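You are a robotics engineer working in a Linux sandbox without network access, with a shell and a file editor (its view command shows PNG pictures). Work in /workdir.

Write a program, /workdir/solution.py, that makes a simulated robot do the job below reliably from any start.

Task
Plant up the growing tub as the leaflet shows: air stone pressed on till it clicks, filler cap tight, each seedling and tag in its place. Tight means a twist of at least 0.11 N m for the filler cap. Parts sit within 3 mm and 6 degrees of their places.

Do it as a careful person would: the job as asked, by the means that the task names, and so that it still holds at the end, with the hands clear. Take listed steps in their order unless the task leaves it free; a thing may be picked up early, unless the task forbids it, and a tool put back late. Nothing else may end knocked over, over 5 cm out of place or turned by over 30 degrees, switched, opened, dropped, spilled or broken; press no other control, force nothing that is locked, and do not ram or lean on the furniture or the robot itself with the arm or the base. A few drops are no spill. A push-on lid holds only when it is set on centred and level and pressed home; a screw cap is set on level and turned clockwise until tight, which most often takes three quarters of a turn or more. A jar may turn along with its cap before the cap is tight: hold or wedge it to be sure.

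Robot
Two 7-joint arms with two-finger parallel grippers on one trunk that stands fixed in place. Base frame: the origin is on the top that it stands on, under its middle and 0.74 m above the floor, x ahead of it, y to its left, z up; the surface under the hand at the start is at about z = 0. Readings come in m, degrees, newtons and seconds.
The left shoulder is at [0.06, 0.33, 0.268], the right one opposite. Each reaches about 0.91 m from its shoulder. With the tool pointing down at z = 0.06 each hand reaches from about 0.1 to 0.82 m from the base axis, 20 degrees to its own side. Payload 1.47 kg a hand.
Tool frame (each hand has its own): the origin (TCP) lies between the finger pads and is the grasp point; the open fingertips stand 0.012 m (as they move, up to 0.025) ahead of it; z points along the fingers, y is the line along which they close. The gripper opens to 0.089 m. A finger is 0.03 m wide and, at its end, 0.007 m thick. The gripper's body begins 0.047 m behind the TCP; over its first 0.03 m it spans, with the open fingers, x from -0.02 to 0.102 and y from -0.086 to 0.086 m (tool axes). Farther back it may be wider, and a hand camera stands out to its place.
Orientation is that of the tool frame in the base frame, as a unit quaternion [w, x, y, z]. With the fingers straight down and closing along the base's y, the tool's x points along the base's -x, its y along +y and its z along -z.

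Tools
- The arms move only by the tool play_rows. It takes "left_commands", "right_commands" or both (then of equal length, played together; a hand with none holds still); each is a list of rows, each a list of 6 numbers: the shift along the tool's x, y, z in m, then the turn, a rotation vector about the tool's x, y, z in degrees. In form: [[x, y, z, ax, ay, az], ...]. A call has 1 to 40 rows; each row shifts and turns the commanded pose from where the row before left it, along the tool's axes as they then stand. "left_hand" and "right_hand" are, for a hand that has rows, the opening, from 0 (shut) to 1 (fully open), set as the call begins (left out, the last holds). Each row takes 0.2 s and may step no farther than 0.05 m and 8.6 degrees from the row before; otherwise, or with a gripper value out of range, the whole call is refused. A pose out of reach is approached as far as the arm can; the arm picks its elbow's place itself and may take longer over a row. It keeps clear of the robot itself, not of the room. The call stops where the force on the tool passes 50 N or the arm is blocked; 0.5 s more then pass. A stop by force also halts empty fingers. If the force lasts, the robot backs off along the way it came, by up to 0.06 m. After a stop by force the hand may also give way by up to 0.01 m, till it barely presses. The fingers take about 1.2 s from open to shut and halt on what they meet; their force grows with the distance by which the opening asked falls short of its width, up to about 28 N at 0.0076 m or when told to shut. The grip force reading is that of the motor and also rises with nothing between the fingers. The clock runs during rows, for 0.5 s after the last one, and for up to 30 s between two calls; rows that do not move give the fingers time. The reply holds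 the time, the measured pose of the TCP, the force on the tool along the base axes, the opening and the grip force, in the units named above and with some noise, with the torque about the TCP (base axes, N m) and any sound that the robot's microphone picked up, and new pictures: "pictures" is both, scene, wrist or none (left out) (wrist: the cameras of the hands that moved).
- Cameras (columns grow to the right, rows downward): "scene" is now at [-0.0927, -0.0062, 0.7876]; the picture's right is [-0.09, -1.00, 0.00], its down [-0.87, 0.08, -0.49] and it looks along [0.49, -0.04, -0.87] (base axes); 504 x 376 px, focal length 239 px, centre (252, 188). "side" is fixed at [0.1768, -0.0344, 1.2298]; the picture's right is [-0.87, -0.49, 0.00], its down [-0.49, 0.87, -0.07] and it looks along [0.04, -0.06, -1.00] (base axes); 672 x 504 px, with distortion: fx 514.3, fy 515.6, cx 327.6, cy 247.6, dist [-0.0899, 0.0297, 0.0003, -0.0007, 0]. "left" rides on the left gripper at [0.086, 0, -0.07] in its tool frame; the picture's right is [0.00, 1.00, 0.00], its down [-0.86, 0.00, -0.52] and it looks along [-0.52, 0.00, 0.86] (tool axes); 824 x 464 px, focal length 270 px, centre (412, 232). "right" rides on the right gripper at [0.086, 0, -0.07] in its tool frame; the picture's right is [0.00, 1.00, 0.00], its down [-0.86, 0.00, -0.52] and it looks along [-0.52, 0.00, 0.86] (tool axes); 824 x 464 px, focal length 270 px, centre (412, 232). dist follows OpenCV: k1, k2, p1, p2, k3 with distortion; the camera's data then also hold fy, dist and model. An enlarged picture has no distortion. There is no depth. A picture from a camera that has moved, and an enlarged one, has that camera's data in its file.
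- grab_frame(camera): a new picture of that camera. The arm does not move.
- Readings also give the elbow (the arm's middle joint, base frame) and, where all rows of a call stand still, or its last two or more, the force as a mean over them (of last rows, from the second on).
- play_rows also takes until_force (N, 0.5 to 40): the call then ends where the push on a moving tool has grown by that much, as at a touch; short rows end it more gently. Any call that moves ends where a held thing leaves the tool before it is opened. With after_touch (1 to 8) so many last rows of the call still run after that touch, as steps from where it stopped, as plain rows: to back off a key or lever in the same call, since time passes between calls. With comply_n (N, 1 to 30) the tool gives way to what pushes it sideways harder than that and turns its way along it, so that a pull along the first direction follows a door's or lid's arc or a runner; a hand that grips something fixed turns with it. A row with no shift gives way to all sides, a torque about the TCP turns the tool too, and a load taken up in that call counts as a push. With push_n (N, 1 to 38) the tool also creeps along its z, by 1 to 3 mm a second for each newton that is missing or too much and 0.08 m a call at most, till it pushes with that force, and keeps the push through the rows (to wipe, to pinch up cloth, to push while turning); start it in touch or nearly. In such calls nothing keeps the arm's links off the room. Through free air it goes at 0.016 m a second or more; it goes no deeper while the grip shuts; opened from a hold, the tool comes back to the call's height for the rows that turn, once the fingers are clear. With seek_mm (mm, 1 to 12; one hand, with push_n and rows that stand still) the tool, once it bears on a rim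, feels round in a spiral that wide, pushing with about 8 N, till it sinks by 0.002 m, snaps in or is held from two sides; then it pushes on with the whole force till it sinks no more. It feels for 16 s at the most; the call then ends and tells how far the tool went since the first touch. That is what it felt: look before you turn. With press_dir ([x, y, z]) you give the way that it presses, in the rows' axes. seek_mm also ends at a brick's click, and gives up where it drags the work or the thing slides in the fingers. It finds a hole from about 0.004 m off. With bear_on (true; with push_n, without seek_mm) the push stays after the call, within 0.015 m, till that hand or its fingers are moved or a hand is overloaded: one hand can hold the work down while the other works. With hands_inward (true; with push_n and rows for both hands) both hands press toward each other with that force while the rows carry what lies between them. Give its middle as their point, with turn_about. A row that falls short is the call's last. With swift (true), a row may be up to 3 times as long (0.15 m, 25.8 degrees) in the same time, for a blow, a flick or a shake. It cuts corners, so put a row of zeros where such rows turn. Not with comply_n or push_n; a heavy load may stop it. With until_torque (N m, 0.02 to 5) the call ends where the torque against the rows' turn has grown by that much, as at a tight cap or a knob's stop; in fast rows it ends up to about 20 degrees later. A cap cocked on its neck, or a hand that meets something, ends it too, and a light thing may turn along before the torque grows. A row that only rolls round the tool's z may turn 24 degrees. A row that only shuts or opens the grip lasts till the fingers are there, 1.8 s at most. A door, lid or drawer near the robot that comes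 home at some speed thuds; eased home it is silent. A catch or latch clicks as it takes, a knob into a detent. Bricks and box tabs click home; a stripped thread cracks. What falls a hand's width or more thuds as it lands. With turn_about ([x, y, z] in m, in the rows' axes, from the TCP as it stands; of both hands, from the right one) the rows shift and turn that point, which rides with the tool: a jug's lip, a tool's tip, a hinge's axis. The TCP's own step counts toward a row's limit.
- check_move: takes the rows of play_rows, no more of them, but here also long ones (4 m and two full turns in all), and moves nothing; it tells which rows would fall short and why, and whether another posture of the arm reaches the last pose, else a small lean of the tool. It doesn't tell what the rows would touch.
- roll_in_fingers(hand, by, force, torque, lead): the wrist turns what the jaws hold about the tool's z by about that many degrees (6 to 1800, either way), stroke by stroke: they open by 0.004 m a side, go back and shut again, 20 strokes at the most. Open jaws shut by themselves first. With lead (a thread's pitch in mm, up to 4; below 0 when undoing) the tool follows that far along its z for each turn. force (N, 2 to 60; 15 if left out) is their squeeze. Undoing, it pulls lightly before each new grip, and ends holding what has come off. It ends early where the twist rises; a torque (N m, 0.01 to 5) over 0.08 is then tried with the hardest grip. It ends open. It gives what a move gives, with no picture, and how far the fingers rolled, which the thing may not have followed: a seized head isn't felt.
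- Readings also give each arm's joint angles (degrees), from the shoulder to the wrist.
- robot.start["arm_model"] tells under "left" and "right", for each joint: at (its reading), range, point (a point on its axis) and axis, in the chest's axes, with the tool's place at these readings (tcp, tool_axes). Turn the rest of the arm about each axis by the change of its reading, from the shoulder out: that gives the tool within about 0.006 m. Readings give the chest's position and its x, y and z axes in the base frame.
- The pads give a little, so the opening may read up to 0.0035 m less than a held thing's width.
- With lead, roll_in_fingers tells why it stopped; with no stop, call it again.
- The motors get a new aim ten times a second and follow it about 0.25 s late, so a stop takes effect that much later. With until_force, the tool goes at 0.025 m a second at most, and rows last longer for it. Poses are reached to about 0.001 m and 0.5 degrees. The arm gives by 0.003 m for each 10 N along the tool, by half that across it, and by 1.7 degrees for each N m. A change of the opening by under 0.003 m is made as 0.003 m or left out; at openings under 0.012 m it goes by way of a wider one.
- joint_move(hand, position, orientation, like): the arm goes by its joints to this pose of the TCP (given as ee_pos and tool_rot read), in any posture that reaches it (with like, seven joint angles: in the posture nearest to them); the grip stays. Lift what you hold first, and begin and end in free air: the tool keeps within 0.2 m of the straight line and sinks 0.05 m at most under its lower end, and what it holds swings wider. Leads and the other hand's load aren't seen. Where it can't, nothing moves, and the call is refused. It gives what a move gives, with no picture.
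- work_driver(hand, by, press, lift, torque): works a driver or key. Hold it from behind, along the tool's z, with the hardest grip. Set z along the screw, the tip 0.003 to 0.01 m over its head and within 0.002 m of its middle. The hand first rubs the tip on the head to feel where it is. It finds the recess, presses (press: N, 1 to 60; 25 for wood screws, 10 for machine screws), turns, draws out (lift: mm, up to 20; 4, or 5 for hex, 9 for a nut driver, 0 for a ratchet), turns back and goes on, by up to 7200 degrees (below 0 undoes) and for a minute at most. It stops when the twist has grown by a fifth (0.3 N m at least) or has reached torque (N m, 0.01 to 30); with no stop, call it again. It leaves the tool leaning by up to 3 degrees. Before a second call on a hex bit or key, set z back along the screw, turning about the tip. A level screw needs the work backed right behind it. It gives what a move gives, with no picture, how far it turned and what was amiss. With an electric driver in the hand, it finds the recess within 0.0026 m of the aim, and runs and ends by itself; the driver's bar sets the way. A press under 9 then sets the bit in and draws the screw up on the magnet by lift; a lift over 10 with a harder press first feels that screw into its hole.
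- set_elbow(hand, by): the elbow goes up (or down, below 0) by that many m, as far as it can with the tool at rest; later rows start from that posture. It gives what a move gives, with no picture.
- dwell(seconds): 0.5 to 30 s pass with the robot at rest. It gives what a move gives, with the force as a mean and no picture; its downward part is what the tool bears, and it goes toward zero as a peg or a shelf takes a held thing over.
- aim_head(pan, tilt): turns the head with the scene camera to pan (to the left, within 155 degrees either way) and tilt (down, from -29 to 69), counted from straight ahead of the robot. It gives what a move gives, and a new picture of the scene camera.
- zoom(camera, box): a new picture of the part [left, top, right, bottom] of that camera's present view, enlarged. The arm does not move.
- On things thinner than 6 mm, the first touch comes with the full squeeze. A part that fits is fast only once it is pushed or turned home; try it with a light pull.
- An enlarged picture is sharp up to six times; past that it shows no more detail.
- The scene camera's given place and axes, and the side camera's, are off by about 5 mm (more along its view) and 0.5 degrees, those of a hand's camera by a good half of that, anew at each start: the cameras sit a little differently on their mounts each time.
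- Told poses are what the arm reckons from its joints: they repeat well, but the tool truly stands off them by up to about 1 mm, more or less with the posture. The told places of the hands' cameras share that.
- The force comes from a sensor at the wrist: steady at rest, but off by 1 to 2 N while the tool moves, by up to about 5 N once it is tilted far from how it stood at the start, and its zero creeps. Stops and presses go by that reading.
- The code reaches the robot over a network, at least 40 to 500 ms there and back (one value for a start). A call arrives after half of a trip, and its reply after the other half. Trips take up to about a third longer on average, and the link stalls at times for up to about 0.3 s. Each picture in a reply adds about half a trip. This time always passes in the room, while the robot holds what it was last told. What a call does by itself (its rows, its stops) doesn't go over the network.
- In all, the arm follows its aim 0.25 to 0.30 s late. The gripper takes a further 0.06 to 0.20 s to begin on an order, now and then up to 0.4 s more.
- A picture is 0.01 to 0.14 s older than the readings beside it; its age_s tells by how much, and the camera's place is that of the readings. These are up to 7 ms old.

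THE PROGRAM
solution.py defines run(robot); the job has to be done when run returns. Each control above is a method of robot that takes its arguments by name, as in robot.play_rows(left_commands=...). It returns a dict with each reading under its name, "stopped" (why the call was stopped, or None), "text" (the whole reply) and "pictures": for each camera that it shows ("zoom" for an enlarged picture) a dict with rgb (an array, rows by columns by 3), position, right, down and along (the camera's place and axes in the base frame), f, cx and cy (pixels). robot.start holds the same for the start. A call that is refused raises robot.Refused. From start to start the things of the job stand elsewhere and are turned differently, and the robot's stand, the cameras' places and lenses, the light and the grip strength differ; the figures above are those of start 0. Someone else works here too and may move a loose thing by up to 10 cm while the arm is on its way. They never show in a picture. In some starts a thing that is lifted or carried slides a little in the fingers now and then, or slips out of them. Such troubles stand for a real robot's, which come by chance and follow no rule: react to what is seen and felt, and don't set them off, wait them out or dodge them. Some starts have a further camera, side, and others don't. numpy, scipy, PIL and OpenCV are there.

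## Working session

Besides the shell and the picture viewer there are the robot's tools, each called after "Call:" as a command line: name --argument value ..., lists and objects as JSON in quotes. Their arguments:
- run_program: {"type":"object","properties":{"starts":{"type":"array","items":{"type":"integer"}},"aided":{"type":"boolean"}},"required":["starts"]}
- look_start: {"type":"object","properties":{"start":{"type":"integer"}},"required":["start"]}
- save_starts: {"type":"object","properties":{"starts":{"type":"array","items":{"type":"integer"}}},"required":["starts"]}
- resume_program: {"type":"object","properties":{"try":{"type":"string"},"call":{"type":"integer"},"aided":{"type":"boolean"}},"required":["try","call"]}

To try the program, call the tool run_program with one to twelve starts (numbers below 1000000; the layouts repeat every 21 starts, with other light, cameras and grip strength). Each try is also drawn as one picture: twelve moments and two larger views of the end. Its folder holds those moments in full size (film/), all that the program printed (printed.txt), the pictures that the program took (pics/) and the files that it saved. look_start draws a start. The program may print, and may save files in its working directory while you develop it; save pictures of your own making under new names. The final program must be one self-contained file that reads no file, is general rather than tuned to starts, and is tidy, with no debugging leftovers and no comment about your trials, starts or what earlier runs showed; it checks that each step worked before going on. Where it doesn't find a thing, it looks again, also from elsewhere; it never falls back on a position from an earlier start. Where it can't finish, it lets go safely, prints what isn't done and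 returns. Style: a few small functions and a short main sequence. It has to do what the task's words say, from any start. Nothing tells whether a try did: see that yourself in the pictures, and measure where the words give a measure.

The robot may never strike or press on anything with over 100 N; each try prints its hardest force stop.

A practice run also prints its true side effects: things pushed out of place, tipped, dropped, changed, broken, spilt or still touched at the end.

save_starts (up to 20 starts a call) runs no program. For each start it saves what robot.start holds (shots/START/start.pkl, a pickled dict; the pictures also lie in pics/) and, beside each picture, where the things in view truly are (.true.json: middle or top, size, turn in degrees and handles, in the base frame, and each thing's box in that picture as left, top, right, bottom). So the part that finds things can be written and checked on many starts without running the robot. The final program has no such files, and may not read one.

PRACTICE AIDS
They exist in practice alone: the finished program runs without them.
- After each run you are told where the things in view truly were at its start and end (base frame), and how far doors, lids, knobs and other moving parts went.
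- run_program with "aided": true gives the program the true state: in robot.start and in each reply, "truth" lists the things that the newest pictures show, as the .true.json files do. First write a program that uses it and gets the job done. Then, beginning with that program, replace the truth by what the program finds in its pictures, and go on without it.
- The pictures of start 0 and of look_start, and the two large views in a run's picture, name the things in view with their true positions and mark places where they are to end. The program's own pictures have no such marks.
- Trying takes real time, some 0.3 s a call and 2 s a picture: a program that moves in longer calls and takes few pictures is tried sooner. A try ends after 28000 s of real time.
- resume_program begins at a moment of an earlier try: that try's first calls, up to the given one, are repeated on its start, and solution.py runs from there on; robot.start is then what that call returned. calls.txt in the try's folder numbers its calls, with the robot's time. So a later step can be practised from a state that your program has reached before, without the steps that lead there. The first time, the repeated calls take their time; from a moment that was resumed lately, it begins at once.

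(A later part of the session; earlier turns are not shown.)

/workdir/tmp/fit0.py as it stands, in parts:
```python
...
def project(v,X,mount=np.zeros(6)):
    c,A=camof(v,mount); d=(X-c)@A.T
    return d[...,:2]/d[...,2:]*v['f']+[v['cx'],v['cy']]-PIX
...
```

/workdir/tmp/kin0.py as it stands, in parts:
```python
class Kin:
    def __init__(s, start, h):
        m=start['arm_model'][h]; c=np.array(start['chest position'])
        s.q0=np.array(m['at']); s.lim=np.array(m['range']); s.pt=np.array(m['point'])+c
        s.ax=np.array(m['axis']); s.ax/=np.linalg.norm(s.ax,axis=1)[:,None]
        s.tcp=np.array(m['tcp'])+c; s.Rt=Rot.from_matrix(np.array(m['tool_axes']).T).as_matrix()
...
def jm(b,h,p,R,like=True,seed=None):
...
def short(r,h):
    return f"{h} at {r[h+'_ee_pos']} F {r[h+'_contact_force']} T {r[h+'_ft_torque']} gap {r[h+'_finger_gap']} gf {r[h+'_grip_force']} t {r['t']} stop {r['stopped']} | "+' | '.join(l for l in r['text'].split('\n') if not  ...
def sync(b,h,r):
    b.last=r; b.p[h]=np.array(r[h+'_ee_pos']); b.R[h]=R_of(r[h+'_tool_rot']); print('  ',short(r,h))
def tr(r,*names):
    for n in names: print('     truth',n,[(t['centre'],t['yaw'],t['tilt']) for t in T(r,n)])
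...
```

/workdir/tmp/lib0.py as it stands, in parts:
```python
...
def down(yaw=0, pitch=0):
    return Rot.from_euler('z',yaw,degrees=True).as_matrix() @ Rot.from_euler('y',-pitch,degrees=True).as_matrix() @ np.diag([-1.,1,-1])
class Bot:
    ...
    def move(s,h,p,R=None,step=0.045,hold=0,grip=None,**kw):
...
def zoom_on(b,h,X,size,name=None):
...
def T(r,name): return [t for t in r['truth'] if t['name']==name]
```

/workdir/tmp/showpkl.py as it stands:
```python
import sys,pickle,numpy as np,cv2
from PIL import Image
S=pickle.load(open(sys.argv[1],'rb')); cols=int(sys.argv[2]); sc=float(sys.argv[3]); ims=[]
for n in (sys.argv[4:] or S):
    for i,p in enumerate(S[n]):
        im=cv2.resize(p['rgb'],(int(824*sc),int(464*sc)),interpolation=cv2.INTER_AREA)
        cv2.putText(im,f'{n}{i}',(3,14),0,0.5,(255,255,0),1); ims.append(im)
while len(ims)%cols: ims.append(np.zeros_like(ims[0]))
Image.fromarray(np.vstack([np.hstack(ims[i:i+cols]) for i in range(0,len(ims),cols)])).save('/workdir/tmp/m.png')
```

Call:
run_program --starts '[0]' --aided true

```text
start 0: the program ran to its end; ended at 60 s after 37 calls; force stops 1, the hardest at 50 N; side effects: none; picture: runs/008_start0/film.png
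truly, at the start (base frame, m): growing tub middle [0.328, -0.049, 0.043], turned -99.0 degrees; tub lid middle [0.361, 0.358, 0.02], turned -96.0 degrees; green basil seedling middle [0.132, -0.205, 0.039], turned -134.0 degrees; control tag middle [0.458, -0.385, 0.046], turned -88.0 degrees; net pot middle [0.322, -0.328, 0.018], turned -133.0 degrees; green basil seedling middle [0.314, -0.457, 0.039], turned 106.0 degrees; experiment tag middle [0.454, -0.289, 0.046], turned -88.0 degrees; net pot middle [0.406, -0.521, 0.018], turned -78.0 degrees; purple basil seedling middle [0.527, -0.29, 0.039], turned 132.0 degrees; control tag middle [0.456, -0.337, 0.046], turned -88.0 degrees; net pot middle [0.584, -0.404, 0.018], turned 109.0 degrees; purple basil seedling middle [0.217, -0.289, 0.039], turned -162.0 degrees; experiment tag middle [0.46, -0.433, 0.046], turned -88.0 degrees; air stone middle [0.124, 0.02, 0.015], turned 170.0 degrees; filler cap middle [0.213, 0.353, 0.009], turned -175.0 degrees; tub leaflet middle [0.593, -0.021, 0.133], turned -93.0 degrees
truly, at the end (base frame, m): growing tub middle [0.328, -0.049, 0.043], turned -99.0 degrees; tub lid middle [0.321, -0.049, 0.095], turned -99.0 degrees; net pot middle [0.138, -0.503, 0.018], turned -137.0 degrees; green basil seedling middle [0.132, -0.205, 0.039], turned -134.0 degrees; control tag middle [0.458, -0.385, 0.046], turned -88.0 degrees; net pot middle [0.322, -0.328, 0.018], turned -133.0 degrees; green basil seedling middle [0.314, -0.457, 0.039], turned 106.0 degrees; experiment tag middle [0.454, -0.289, 0.046], turned -88.0 degrees; net pot middle [0.406, -0.521, 0.018], turned -78.0 degrees; purple basil seedling middle [0.527, -0.29, 0.039], turned 132.0 degrees; control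 tag middle [0.456, -0.337, 0.046], turned -88.0 degrees; net pot middle [0.584, -0.404, 0.018], turned 109.0 degrees; purple basil seedling middle [0.217, -0.289, 0.039], turned -162.0 degrees; experiment tag middle [0.46, -0.433, 0.046], turned -88.0 degrees; air stone middle [0.32, -0.048, 0.033], turned 168.0 degrees; filler cap middle [0.213, 0.353, 0.009], turned -175.0 degrees
     truth tub lid [([0.321, -0.049, 0.095], -99.0, 0)]
     truth growing tub [([0.328, -0.049, 0.043], -99.0, 0)]
   left at [0.3208, -0.0487, 0.1189] F [-2.0, 2.3, 6.5] T [-0.14, 0.17, -0.09] gap 0.032 gf 27.9 t 48.6 stop None | left joints allow a turn about the tool's z of: [220.0, -130.0] | stops so far: 1, the hardest at 50 N
     truth tub lid [([0.321, -0.049, 0.095], -99.0, 0)]
   left at [0.3208, -0.0487, 0.1188] F [-4.4, 5.0, 12.8] T [0.05, 0.09, 0.04] gap 0.032 gf 27.7 t 50.5 stop None | left joints allow a turn about the tool's z of: [220.0, -130.0] | stops so far: 1, the hardest at 50 N
     truth tub lid [([0.321, -0.049, 0.095], -99.0, 0)]
   left at [0.3207, -0.0485, 0.1189] F [0.3, 0.0, -0.2] T [-0.01, 0.03, 0.0] gap 0.0575 gf 0.0 t 52.5 stop None | left joints allow a turn about the tool's z of: [220.0, -130.0] | stops so far: 1, the hardest at 50 N
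left to [ 0.3205 -0.0478  0.22  ] at [0.32, -0.0466, 0.212] stop None F [-0.2, -0.1, 0.0] gap 0.0575 gf 0.0 t 53.8
     truth tub lid [([0.321, -0.049, 0.095], -99.0, 0)]
     truth growing tub [([0.328, -0.049, 0.043], -99.0, 0)]
jm left [0.25  0.353 0.22 ] at [0.2502, 0.3526, 0.2196] dt 2.3 None like [ -7. -62.  -0. 163.   0.  80.  -7.] got [-6.5, -62.5, -0.2, 162.6, -0.2, 79.8, -6.4] fkerr [0.1 0.  0.1]
left to [0.25  0.353 0.03 ] at [0.2495, 0.3523, 0.0299] stop None F [0.2, 0.4, -0.3] gap 0.0575 gf 0.1 t 58.8
left to [0.2135 0.3535 0.03  ] at [0.241, 0.3527, 0.0298] stop None F [0.4, 0.0, -0.3] gap 0.0575 gf 0.1 t 59.6
t: 59.6
left_ee_pos: [0.241, 0.3527, 0.0298]
left_tool_rot: [0.0, 1.0, 0.001, 0.0]
left_contact_force: [0.4, 0.0, -0.3]
left_ft_torque: [-0.01, 0.05, 0.0]
left_finger_gap: 0.0575
left_grip_force: 0.1
left_joint angles: [34.8, -63.8, -74.3, 180.5, -74.5, 63.7, 35.4]
left_elbow: [-0.1222, 0.5178, 0.4102]
left hand out of reach, approached as far as the arm can: row 1 (row 1: the arm would meet the robot's body; short by 0.028 m and 0.0 degrees)
right_ee_pos: [0.3241, -0.5471, 0.3709]
right_tool_rot: [0.014, -0.311, 0.95, -0.01]
right_contact_force: [0.0, -0.1, 0.1]
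right_ft_torque: [0.02, 0.0, 0.01]
right_finger_gap: 0.0888
right_grip_force: 0.0
right_joint angles: [-68.1, -29.7, 20.3, 119.5, 10.9, 87.0, 93.1]
right_elbow: [0.0391, -0.2279, 0.5469]
left joints allow a turn about the tool's z of: [170.0, -20.0]
chest position: [-0.0, 0.0, 0.2682]
chest axes: [[1.0, 0.0, 0.0], [0.0, 1.0, 0.0], [0.0, 0.0, 1.0]]
head pan, tilt: [-5.3, 60.7]
stops so far: 1, the hardest at 50 N
```

```bash
cd /workdir; cut -c1-430 runs/008*/printed.txt | head -62;  python3 tmp/showpkl.py runs/008_start0/shots.pkl 3 0.6
```

```text
jm right [ 0.06 -0.7   0.35] at [0.3234, -0.5477, 0.3708] dt 2.3 stopped (right hand): the force on the tool passed its limit at 50 N (the readings are from after the stop); the commanded pose is now the measured one like [-90. -21.  -0. 118.  -0.  83.  -0.] got [-68.2, -30.0, 20.5, 119.7, 10.6, 86.7, 93.0] fkerr [0.1 0.2 0.4]
jm left [0.124 0.02  0.2  ] at [0.1239, 0.0202, 0.2003] dt 3.5 None like [ 78. -29.  -0. 149.   0.  60. -12.] got [76.4, -28.9, 2.0, 148.7, 0.8, 60.2, -12.3] fkerr [-0.3  0.1 -0. ]
left to [0.1243 0.0197 0.036 ] at [0.1248, 0.0202, 0.0365] stop None F [0.2, 0.2, 0.0] gap 0.0488 gf 0.1 t 7.5
   left at [0.1247, 0.0203, 0.0365] F [0.2, 0.1, -0.3] T [0.0, 0.03, 0.01] gap 0.0283 gf 28.0 t 9.2 stop None | left joints allow a turn about the tool's z of: [160.0, -190.0] | stops so far: 1, the hardest at 50 N
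     truth air stone [([0.124, 0.02, 0.015], 169.0, 0)]
left to [0.124 0.02  0.16 ] at [0.1236, 0.0196, 0.1593] stop None F [0.4, -0.4, -0.6] gap 0.0283 gf 28.0 t 10.7
     truth air stone [([0.123, 0.019, 0.138], 169.0, 0)]
jm left [ 0.3205 -0.0478  0.18  ] at [0.3199, -0.0477, 0.1795] dt 2.5 None like [ 55.   1.  -0. 124.   0.  55. -35.] got [56.3, 1.0, -0.8, 124.1, -0.1, 54.9, -34.5] fkerr [-0.  -0.   0.5]
     truth air stone [([0.319, -0.049, 0.158], 169.0, 0)]
left to [ 0.3205 -0.0478  0.08  ] at [0.3209, -0.0479, 0.0803] stop None F [0.0, 0.0, -0.2] gap 0.0283 gf 28.4 t 15.5
     truth air stone [([0.321, -0.049, 0.059], 169.0, 0)]
   left at [0.3205, -0.0475, 0.0557] F [-0.2, 0.2, 0.5] T [0.01, -0.04, 0.0] gap 0.0283 gf 28.4 t 19.3 stop stopped in row 14 (left hand): the force on the tool changed by as much as was asked; the commanded pose now lies on the row's line, as far along as the tool got | left joints allow a turn about the tool's z of: [180.0, -250.0] | stops so far: 1, the hardest at 50 N | stopped in row 14 (left hand): the force on the tool 
     truth air stone [([0.32, -0.048, 0.034], 169.0, 0)]
     truth growing tub [([0.328, -0.049, 0.043], -99.0, 0)]
   left at [0.3209, -0.0478, 0.0556] F [-1.9, 3.0, 7.0] T [0.07, 0.03, 0.0] gap 0.0283 gf 28.2 t 21.2 stop None | left joints allow a turn about the tool's z of: [180.0, -250.0] | stops so far: 1, the hardest at 50 N
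     truth air stone [([0.32, -0.049, 0.034], 169.0, 0)]
   left at [0.3212, -0.0481, 0.0554] F [-4.1, 5.7, 13.6] T [0.17, 0.07, 0.01] gap 0.0283 gf 27.4 t 23.1 stop None | left joints allow a turn about the tool's z of: [180.0, -250.0] | stops so far: 1, the hardest at 50 N
     truth air stone [([0.321, -0.049, 0.034], 169.0, 0)]
   left at [0.3209, -0.0477, 0.054] F [-6.5, 9.8, 22.5] T [0.17, 0.16, 0.03] gap 0.0283 gf 27.2 t 24.9 stop None | left joints allow a turn about the tool's z of: [180.0, -250.0] | heard: snap | stops so far: 1, the hardest at 50 N
     truth air stone [([0.32, -0.049, 0.033], 169.0, 1)]
   left at [0.3211, -0.0481, 0.0533] F [-8.7, 12.5, 29.0] T [0.26, 0.21, 0.03] gap 0.0283 gf 27.9 t 26.8 stop None | left joints allow a turn about the tool's z of: [180.0, -250.0] | stops so far: 1, the hardest at 50 N
     truth air stone [([0.32, -0.049, 0.033], 168.0, 1)]
   left at [0.3205, -0.0477, 0.0533] F [-0.4, 0.8, 1.0] T [-0.08, -0.03, 0.02] gap 0.0283 gf 27.7 t 28.1 stop stopped in row 2 (left hand): the force on the tool changed by as much as was asked; the commanded pose now lies on the row's line, as far along as the tool got | left joints allow a turn about the tool's z of: [180.0, -250.0] | stops so far: 1, the hardest at 50 N | stopped in row 2 (left hand): the force on the tool 
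     truth air stone [([0.32, -0.048, 0.033], 168.0, 0)]
     truth growing tub [([0.328, -0.049, 0.043], -99.0, 0)]
   left at [0.3205, -0.0477, 0.0532] F [-0.1, 0.0, -0.1] T [0.0, -0.02, 0.0] gap 0.0492 gf 0.0 t 29.4 stop None | left joints allow a turn about the tool's z of: [180.0, -250.0] | stops so far: 1, the hardest at 50 N
left to [ 0.3205 -0.0478  0.18  ] at [0.3209, -0.0474, 0.1801] stop None F [0.2, 0.1, 0.0] gap 0.0492 gf 0.1 t 30.6
     truth air stone [([0.32, -0.048, 0.033], 168.0, 0)]
jm left [0.3612 0.3586 0.18  ] at [0.3614, 0.3586, 0.1804] dt 2.4 None like [ -5. -30.  -0. 153.   0.  57. -12.] got [-5.3, -30.7, -0.1, 153.4, -0.1, 57.0, -11.5] fkerr [0.3 0.  0.4]
left to [0.3612 0.3586 0.044 ] at [0.3611, 0.3581, 0.0443] stop None F [0.2, -0.2, -0.2] gap 0.0492 gf 0.1 t 34.6
   left at [0.3608, 0.3582, 0.0442] F [0.1, -0.3, 0.0] T [-0.07, 0.09, -0.04] gap 0.032 gf 27.9 t 36.1 stop None | left joints allow a turn about the tool's z of: [170.0, -230.0] | stops so far: 1, the hardest at 50 N
     truth tub lid [([0.361, 0.358, 0.02], -96.0, 0)]
left to [0.3612 0.3586 0.16  ] at [0.3614, 0.3584, 0.1598] stop None F [0.3, 0.1, -2.4] gap 0.032 gf 27.4 t 38.0
left at [0.3614, 0.3584, 0.1598] F [0.3, 0.1, -2.4] T [-0.02, 0.03, -0.01] gap 0.032 gf 27.4 t 38.0 stop None | left joints allow a turn about the tool's z of: [220.0, -240.0] | stops so far: 1, the hardest at 50 N
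     truth tub lid [([0.362, 0.358, 0.136], -96.0, 0)]
jm left [ 0.3205 -0.0478  0.17  ] at [0.3212, -0.0475, 0.17] dt 3.1 None like [ 55.   2.   0. 125.   0.  53.  46.] got [52.9, 1.9, 2.4, 124.7, -0.1, 53.6, 46.4] fkerr [0.1 0.5 0.3]
     truth tub lid [([0.321, -0.047, 0.146], -99.0, 0)]
left to [ 0.3205 -0.0478  0.14  ] at [0.3207, -0.0481, 0.1397] stop None F [0.1, 0.0, -1.9] gap 0.032 gf 27.6 t 43.2
     truth tub lid [([0.321, -0.049, 0.116], -99.0, 0)]
   left at [0.3205, -0.0483, 0.1191] F [0.2, 0.0, -1.9] T [-0.02, 0.02, 0.0] gap 0.032 gf 28.4 t 46.7 stop stopped in row 13 (left hand): the force on the tool changed by as much as was asked; the commanded pose now lies on the row's line, as far along as the tool got | left joints allow a turn about the tool's z of: [220.0, -130.0] | stops so far: 1, the hardest at 50 N | stopped in row 13 (left hand): the force on the tool c
     truth tub lid [([0.321, -0.049, 0.095], -99.0, 0)]
     truth growing tub [([0.328, -0.049, 0.043], -99.0, 0)]
   left at [0.3208, -0.0487, 0.1189] F [-2.0, 2.3, 6.5] T [-0.14, 0.17, -0.09] gap 0.032 gf 27.9 t 48.6 stop None | left joints allow a turn about the tool's z of: [220.0, -130.0] | stops so far: 1, the hardest at 50 N
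     truth tub lid [([0.321, -0.049, 0.095], -99.0, 0)]
   left at [0.3208, -0.0487, 0.1188] F [-4.4, 5.0, 12.8] T [0.05, 0.09, 0.04] gap 0.032 gf 27.7 t 50.5 stop None | left joints allow a turn about the tool's z of: [220.0, -130.0] | stops so far: 1, the hardest at 50 N
     truth tub lid [([0.321, -0.049, 0.095], -99.0, 0)]
   left at [0.3207, -0.0485, 0.1189] F [0.3, 0.0, -0.2] T [-0.01, 0.03, 0.0] gap 0.0575 gf 0.0 t 52.5 stop None | left joints allow a turn about the tool's z of: [220.0, -130.0] | stops so far: 1, the hardest at 50 N
left to [ 0.3205 -0.0478  0.22  ] at [0.32, -0.0466, 0.212] stop None F [-0.2, -0.1, 0.0] gap 0.0575 gf 0.0 t 53.8
     truth tub lid [([0.321, -0.049, 0.095], -99.0, 0)]
     truth growing tub [([0.328, -0.049, 0.043], -99.0, 0)]
jm left [0.25  0.353 0.22 ] at [0.2502, 0.3526, 0.2196] dt 2.3 None like [ -7. -62.  -0. 163.   0.  80.  -7.] got [-6.5, -62.5, -0.2, 162.6, -0.2, 79.8, -6.4] fkerr [0.1 0.  0.1]
left to [0.25  0.353 0.03 ] at [0.2495, 0.3523, 0.0299] stop None F [0.2, 0.4, -0.3] gap 0.0575 gf 0.1 t 58.8
left to [0.2135 0.3535 0.03  ] at [0.241, 0.3527, 0.0298] stop None F [0.4, 0.0, -0.3] gap 0.0575 gf 0.1 t 59.6
t: 59.6
left_ee_pos: [0.241, 0.3527, 0.0298]
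left_tool_rot: [0.0, 1.0, 0.001, 0.0]
left_contact_force: [0.4, 0.0, -0.3]
left_ft_torque: [-0.01, 0.05, 0.0]
left_finger_gap: 0.0575
left_grip_force: 0.1
left_joint angles: [34.8, -63.8, -74.3, 180.5, -74.5, 63.7, 35.4]
left_elbow: [-0.1222, 0.5178, 0.4102]
```

View /workdir/tmp/m.png

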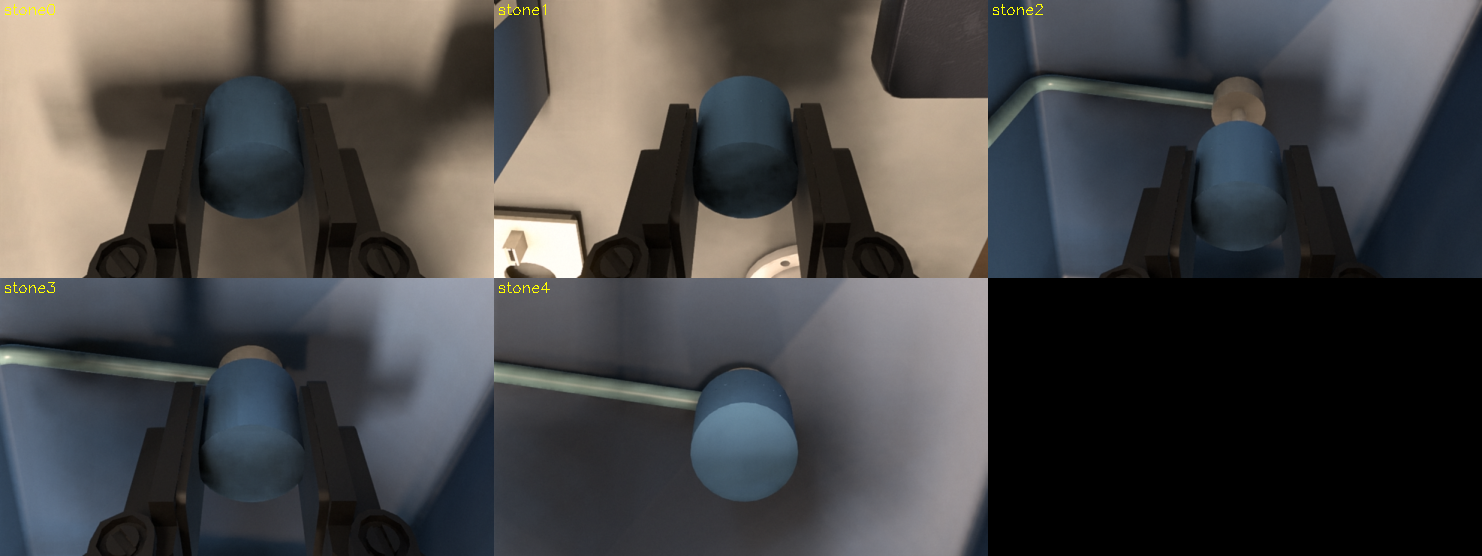

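```bash
cd /workdir; ls runs/008_start0/film runs/008_start0/pics | tr '\n' ' '; python3 - <<'E'
import numpy as np, cv2
from PIL import Image
ims=[np.array(Image.open(f).convert('RGB').resize((824,600))) for f in ['shots/13/pics/000_scene.png','shots/7/pics/000_scene.png','shots/0/pics/000_side.png','shots/4/pics/000_scene.png']]
Image.fromarray(np.clip(np.vstack([np.hstack(ims[:2]),np.hstack(ims[2:])])*1.4,0,255).astype(np.uint8)).save('tmp/m.png')
im=Image.open('runs/007_start0/pics/'+sorted(f for f in __import__('os').listdir('runs/007_start0/pics') if f.endswith('left.png'))[1]).convert('RGB')
Image.fromarray(np.clip(np.array(im.resize((1648,928)))[::-1,::-1]*1.4,0,255).astype(np.uint8)).save('tmp/m2.png')
E
```

```text
runs/008_start0/film: 00_0s.png 01_6s.png 02_11s.png 03_19s.png 04_25s.png 05_31s.png 06_36s.png 07_43s.png 08_49s.png 09_54s.png 10_60s.png 11_60s.png  runs/008_start0/pics: 000_left.json 000_left.png 000_right.json 000_right.png 000_scene.json 000_scene.png 000_side.json 000_side.png 006_zoom.json 006_zoom.png 008_zoom.json 008_zoom.png 012_zoom.json 012_zoom.png 020_zoom.json 020_zoom.png 025_zoom.json 025_zoom.png 031_left.json 031_left.png 035_left.json 035_left.png 043_left.json 043_left.png 
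```

View /workdir/tmp/m.png

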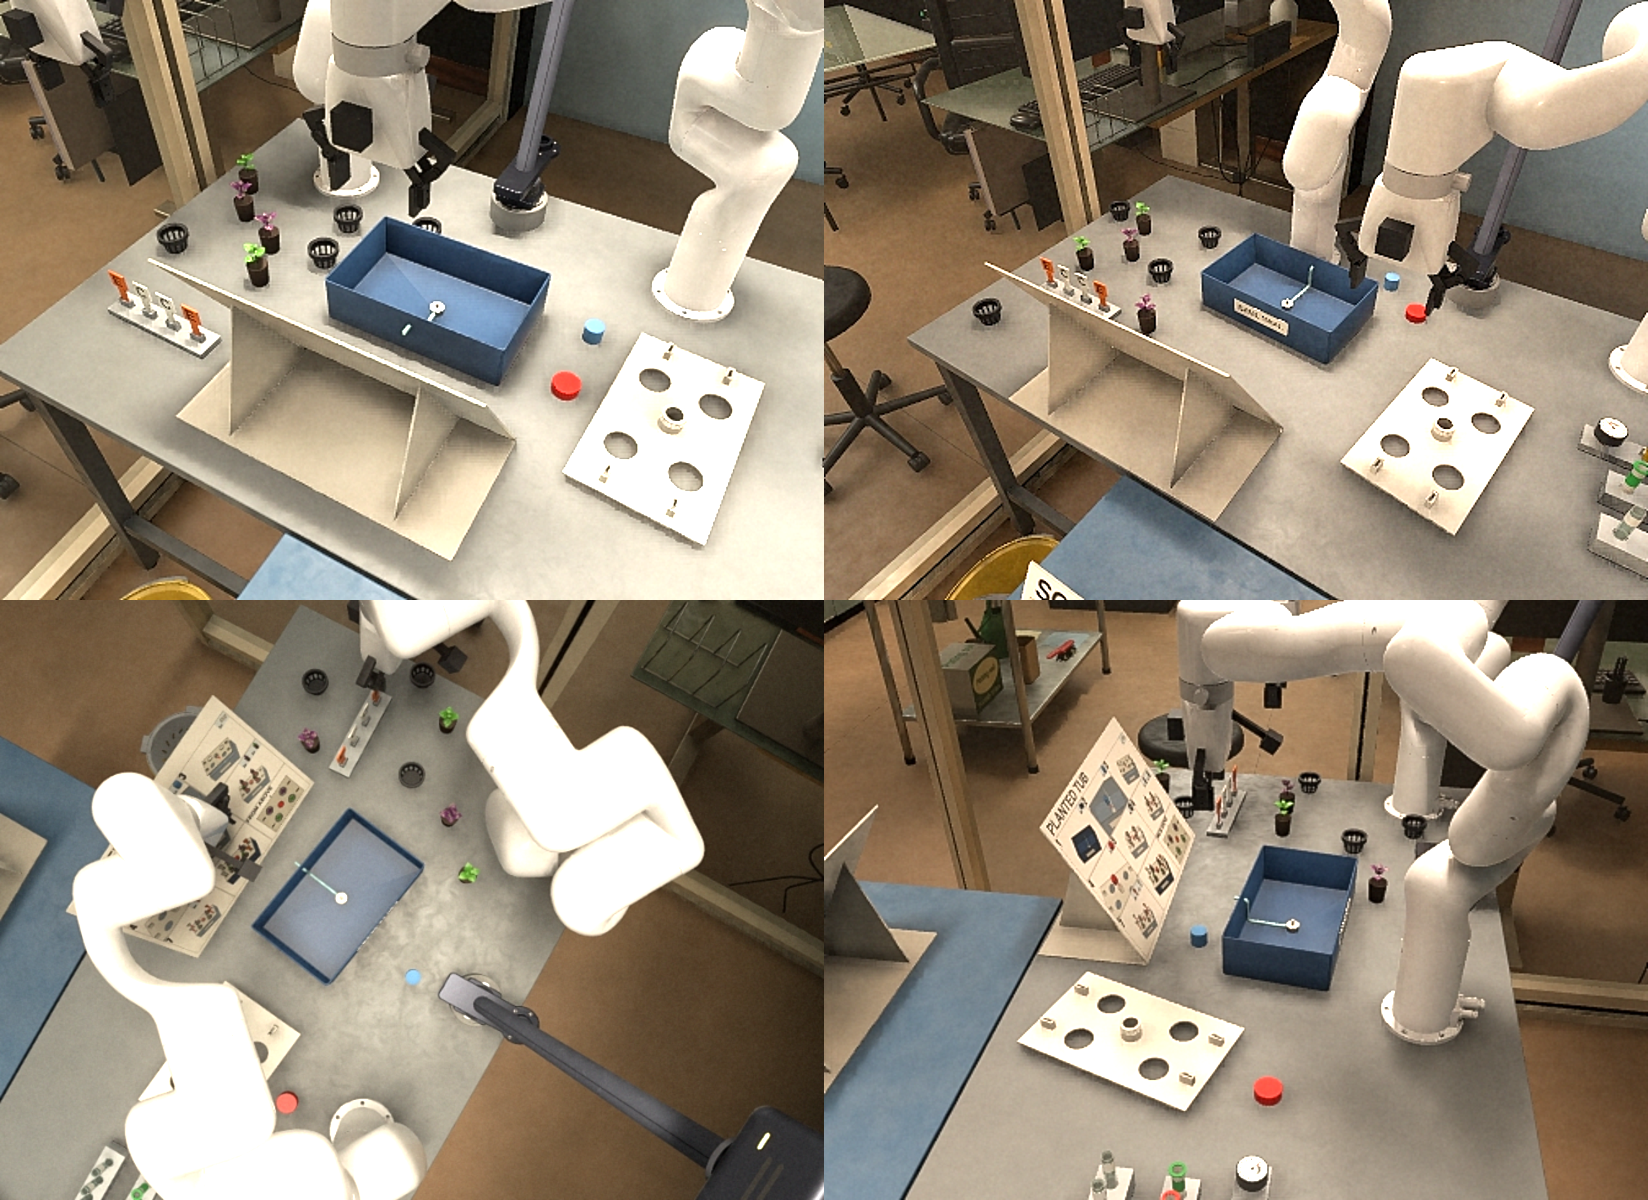

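View /workdir/tmp/m2.png

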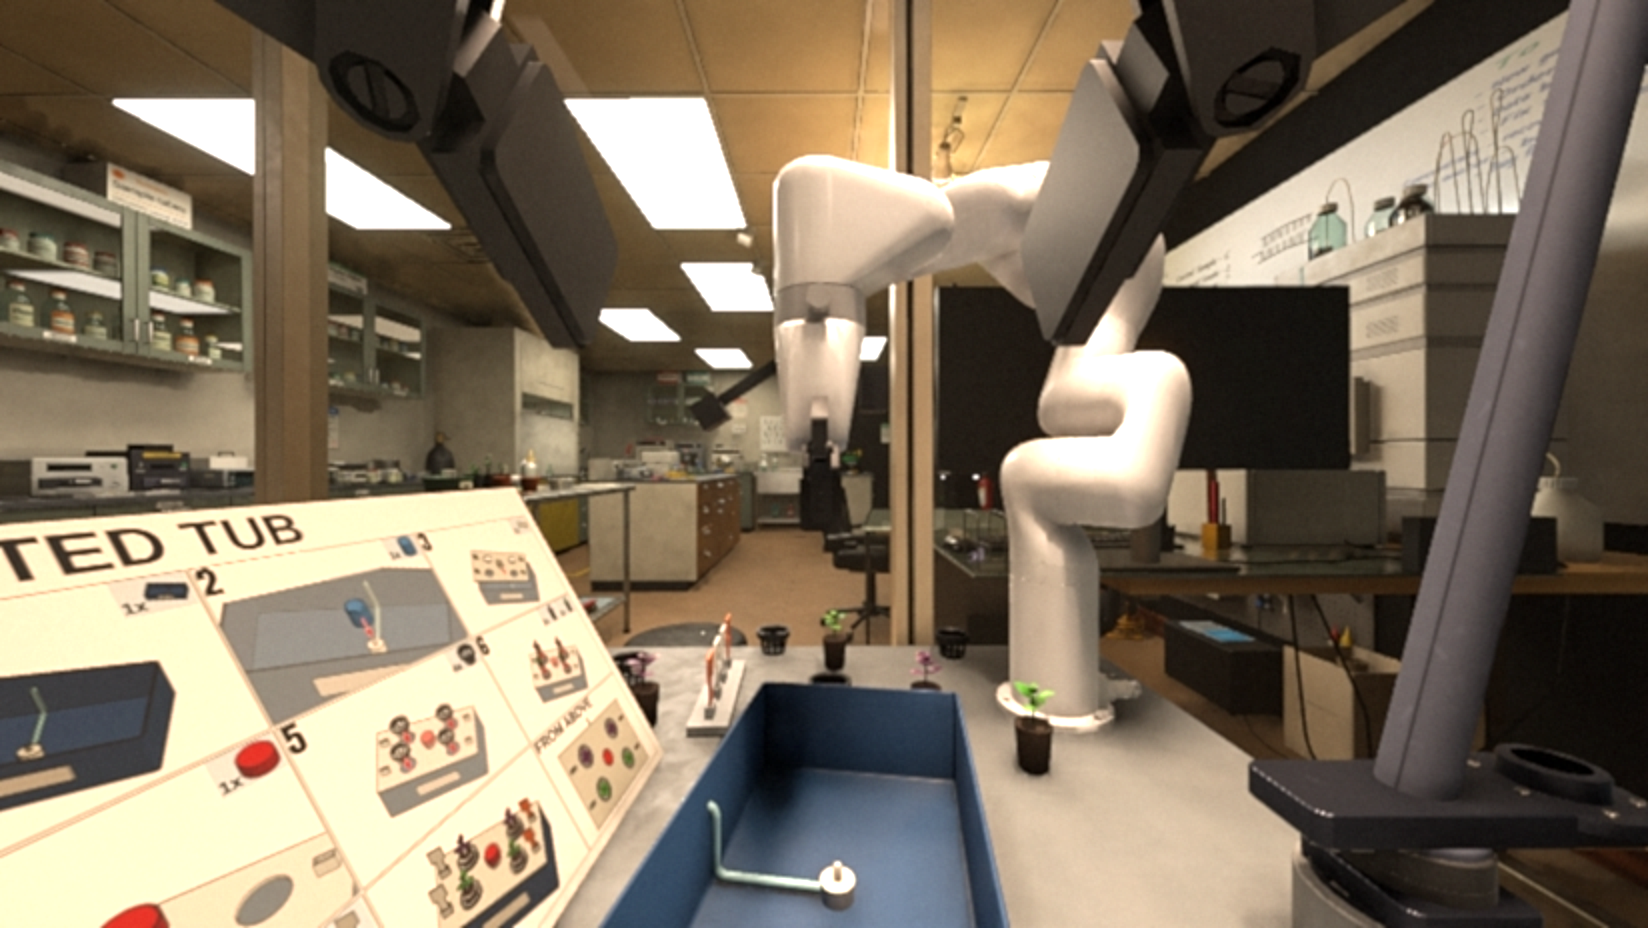

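```bash
cd /workdir; cat > tmp/g3.py <<'E'
import sys; sys.path.insert(0,'tmp')
from fit0 import *
def top(v,z,px=.004):
    x,y=np.meshgrid(np.arange(1.1,-.9,-px),np.arange(1.1,-1.2,-px),indexing='ij')
    X=np.dstack([x,y,0*x+z]); uv=project(v,X).astype(np.float32)
    im=cv2.remap(v['rgb'],uv[...,0],uv[...,1],cv2.INTER_LINEAR); im[(X-v['position'])@v['along']<0]=0
    im=np.clip(im*1.4,0,255).astype(np.uint8)
    im[::25,::3]=(255,0,0); im[::3,::25]=(255,0,0); im[275,:]=(255,255,0); im[:,275]=(255,255,0); return im
rows=[]
for z in (0,-.74):
    rows.append(np.hstack([top(pickle.load(open(f'shots/{s}/start.pkl','rb'))['pictures'][c],z) for s,c in((0,'scene'),(13,'scene'),(7,'scene'))]))
Image.fromarray(np.vstack(rows)).save('tmp/m.png')
E
python3 tmp/g3.py
```

```text
(no output)
```

View /workdir/tmp/m.png

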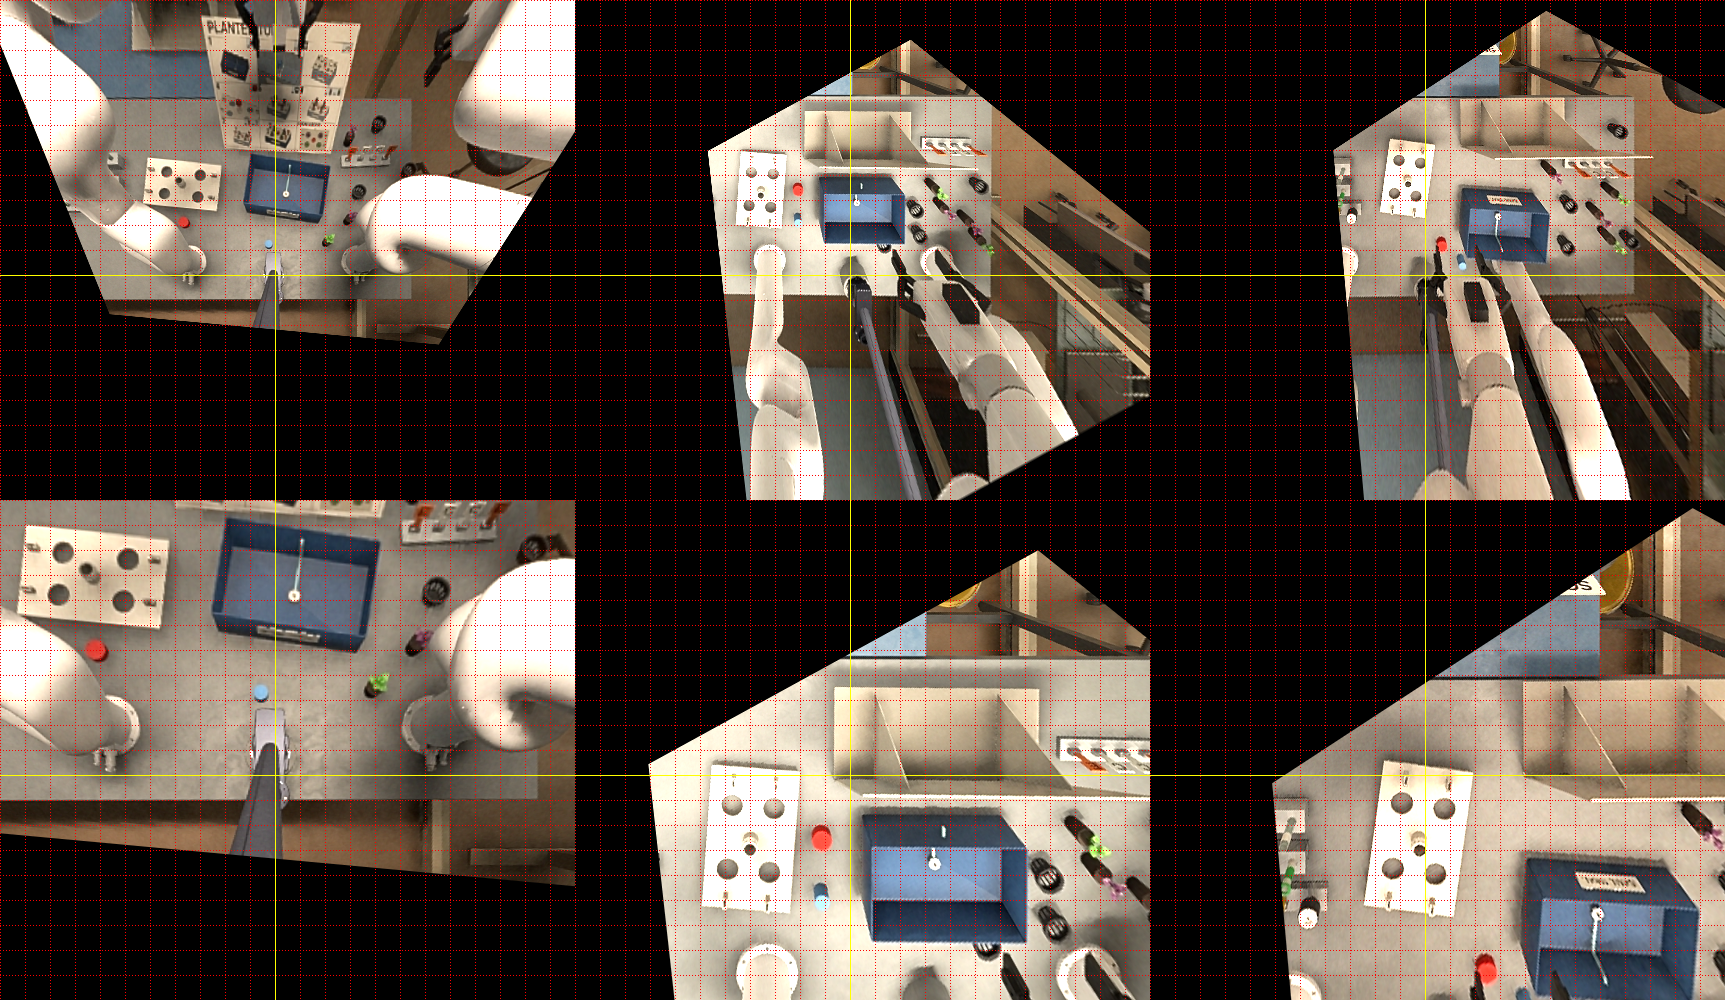

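```bash
cd /workdir; tail -6 runs/008_start0/calls.txt; python3 - <<'E'
s=open('tmp/kin0.py').read()
s=s.replace("""' | '.join(l for l in r['text'].split('\\n') if not l.startswith(('left_','right_','t:','chest','head')))""","""' | '.join(l for l in r['text'].split('\\n') if not l.startswith(('left_','right_','t:','chest','head','stop','left joints','right joints')))""").replace("stop {r['stopped']}","stop {str(r['stopped'])[:70]}")
import pickle
st=pickle.load(open('shots/0/start.pkl','rb'))
s+="START="+repr({'arm_model':st['arm_model'],'chest position':st['chest position']})+"\n"
open('tmp/kin0.py','w').write(s)
E
cat tmp/lib0.py tmp/kin0.py > solution.py; cat >> solution.py <<'E'
def leanR(yaw,lean): return down(yaw)@Rot.from_euler('y',lean,degrees=True).as_matrix()
def run(robot):
    b=Bot(robot); h='left'
    jm(b,'right',[0.36,-0.33,0.45],down(120))
    R=leanR(188.7,-15); print(R[:,2])
    cap=np.array([0.2135,0.3535,0.012]); grip=cap-0.020*R[:,2]
    jm(b,h,[0.3,0.2,0.22],down(170))
    jm(b,h,grip+[0,0,.1],R)
    print(robot.check_move(left_commands=[[float(v) for v in R.T@[0,0,-.1]]+[0,0,0]])['text'])
    b.move(h,grip+[0,0,.04],R,grip=.65,hold=1); zoom_on(b,h,cap,0.04,'cap')
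    b.move(h,grip,R,hold=1); print(b.last['left_joint angles'])
    r=rows(b,h,[Z],grip=0); r=zoom_on(b,h,cap,0.04,'cap'); tr(r,'filler cap')
    b.move(h,grip+[0,0,.15],R); r=zoom_on(b,h,cap+[0,0,.15],0.04,'cap'); tr(r,'filler cap')
    # put it down again, take it upright
    spot=np.array([0.33,0.25,0.012]); R2=leanR(170,-15); g2=spot-0.02*R2[:,2]
    jm(b,h,g2+[0,0,.15],R2); b.move(h,g2+[0,0,.01],R2)
    r=rows(b,h,[[float(v) for v in R2.T@[0,0,-.002]]+[0,0,0]]*8,until_force=2); r=rows(b,h,[Z],grip=.65); tr(r,'filler cap')
    b.move(h,g2+[0,0,.1],R2); r=jm(b,h,[.33,.25,.1],down(170)); c=T(r,'filler cap')[0]['centre']
    b.move(h,[c[0],c[1],.029],down(170),hold=1); r=rows(b,h,[Z],grip=0); r=zoom_on(b,h,c,0.04,'cap'); tr(r,'filler cap')
    b.move(h,[c[0],c[1],.18],down(170))
    r=jm(b,h,[0.3208,-0.0485,0.18],down(20)); tr(r,'filler cap')
    b.move(h,[0.3208,-0.0485,0.152],down(20),hold=1); r=zoom_on(b,h,b.p[h]+[0,0,-.04],0.04,'cap'); tr(r,'filler cap')
    r=rows(b,h,[[0,0,.002,0,0,0]]*15,until_force=3); tr(r,'filler cap','tub lid')
    r=zoom_on(b,h,b.p[h]+[0,0,-.03],0.04,'cap')
    r=robot.roll_in_fingers(hand=h,by=90,force=20,torque=0.2,lead=3); sync(b,h,r); tr(r,'filler cap','tub lid','growing tub')
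    for i in range(6):
        r=robot.roll_in_fingers(hand=h,by=120,force=20,torque=0.2,lead=3); sync(b,h,r); tr(r,'filler cap','tub lid','growing tub')
        if 'twist' in r['text']: break
    r=zoom_on(b,h,b.p[h]+[0,0,-.03],0.04,'cap')
E
```

```text
32 52.5 s play_rows
33 53.8 s play_rows
34 54.0 s grab_frame
35 56.1 s joint_move
36 58.8 s play_rows
37 59.6 s play_rows
```

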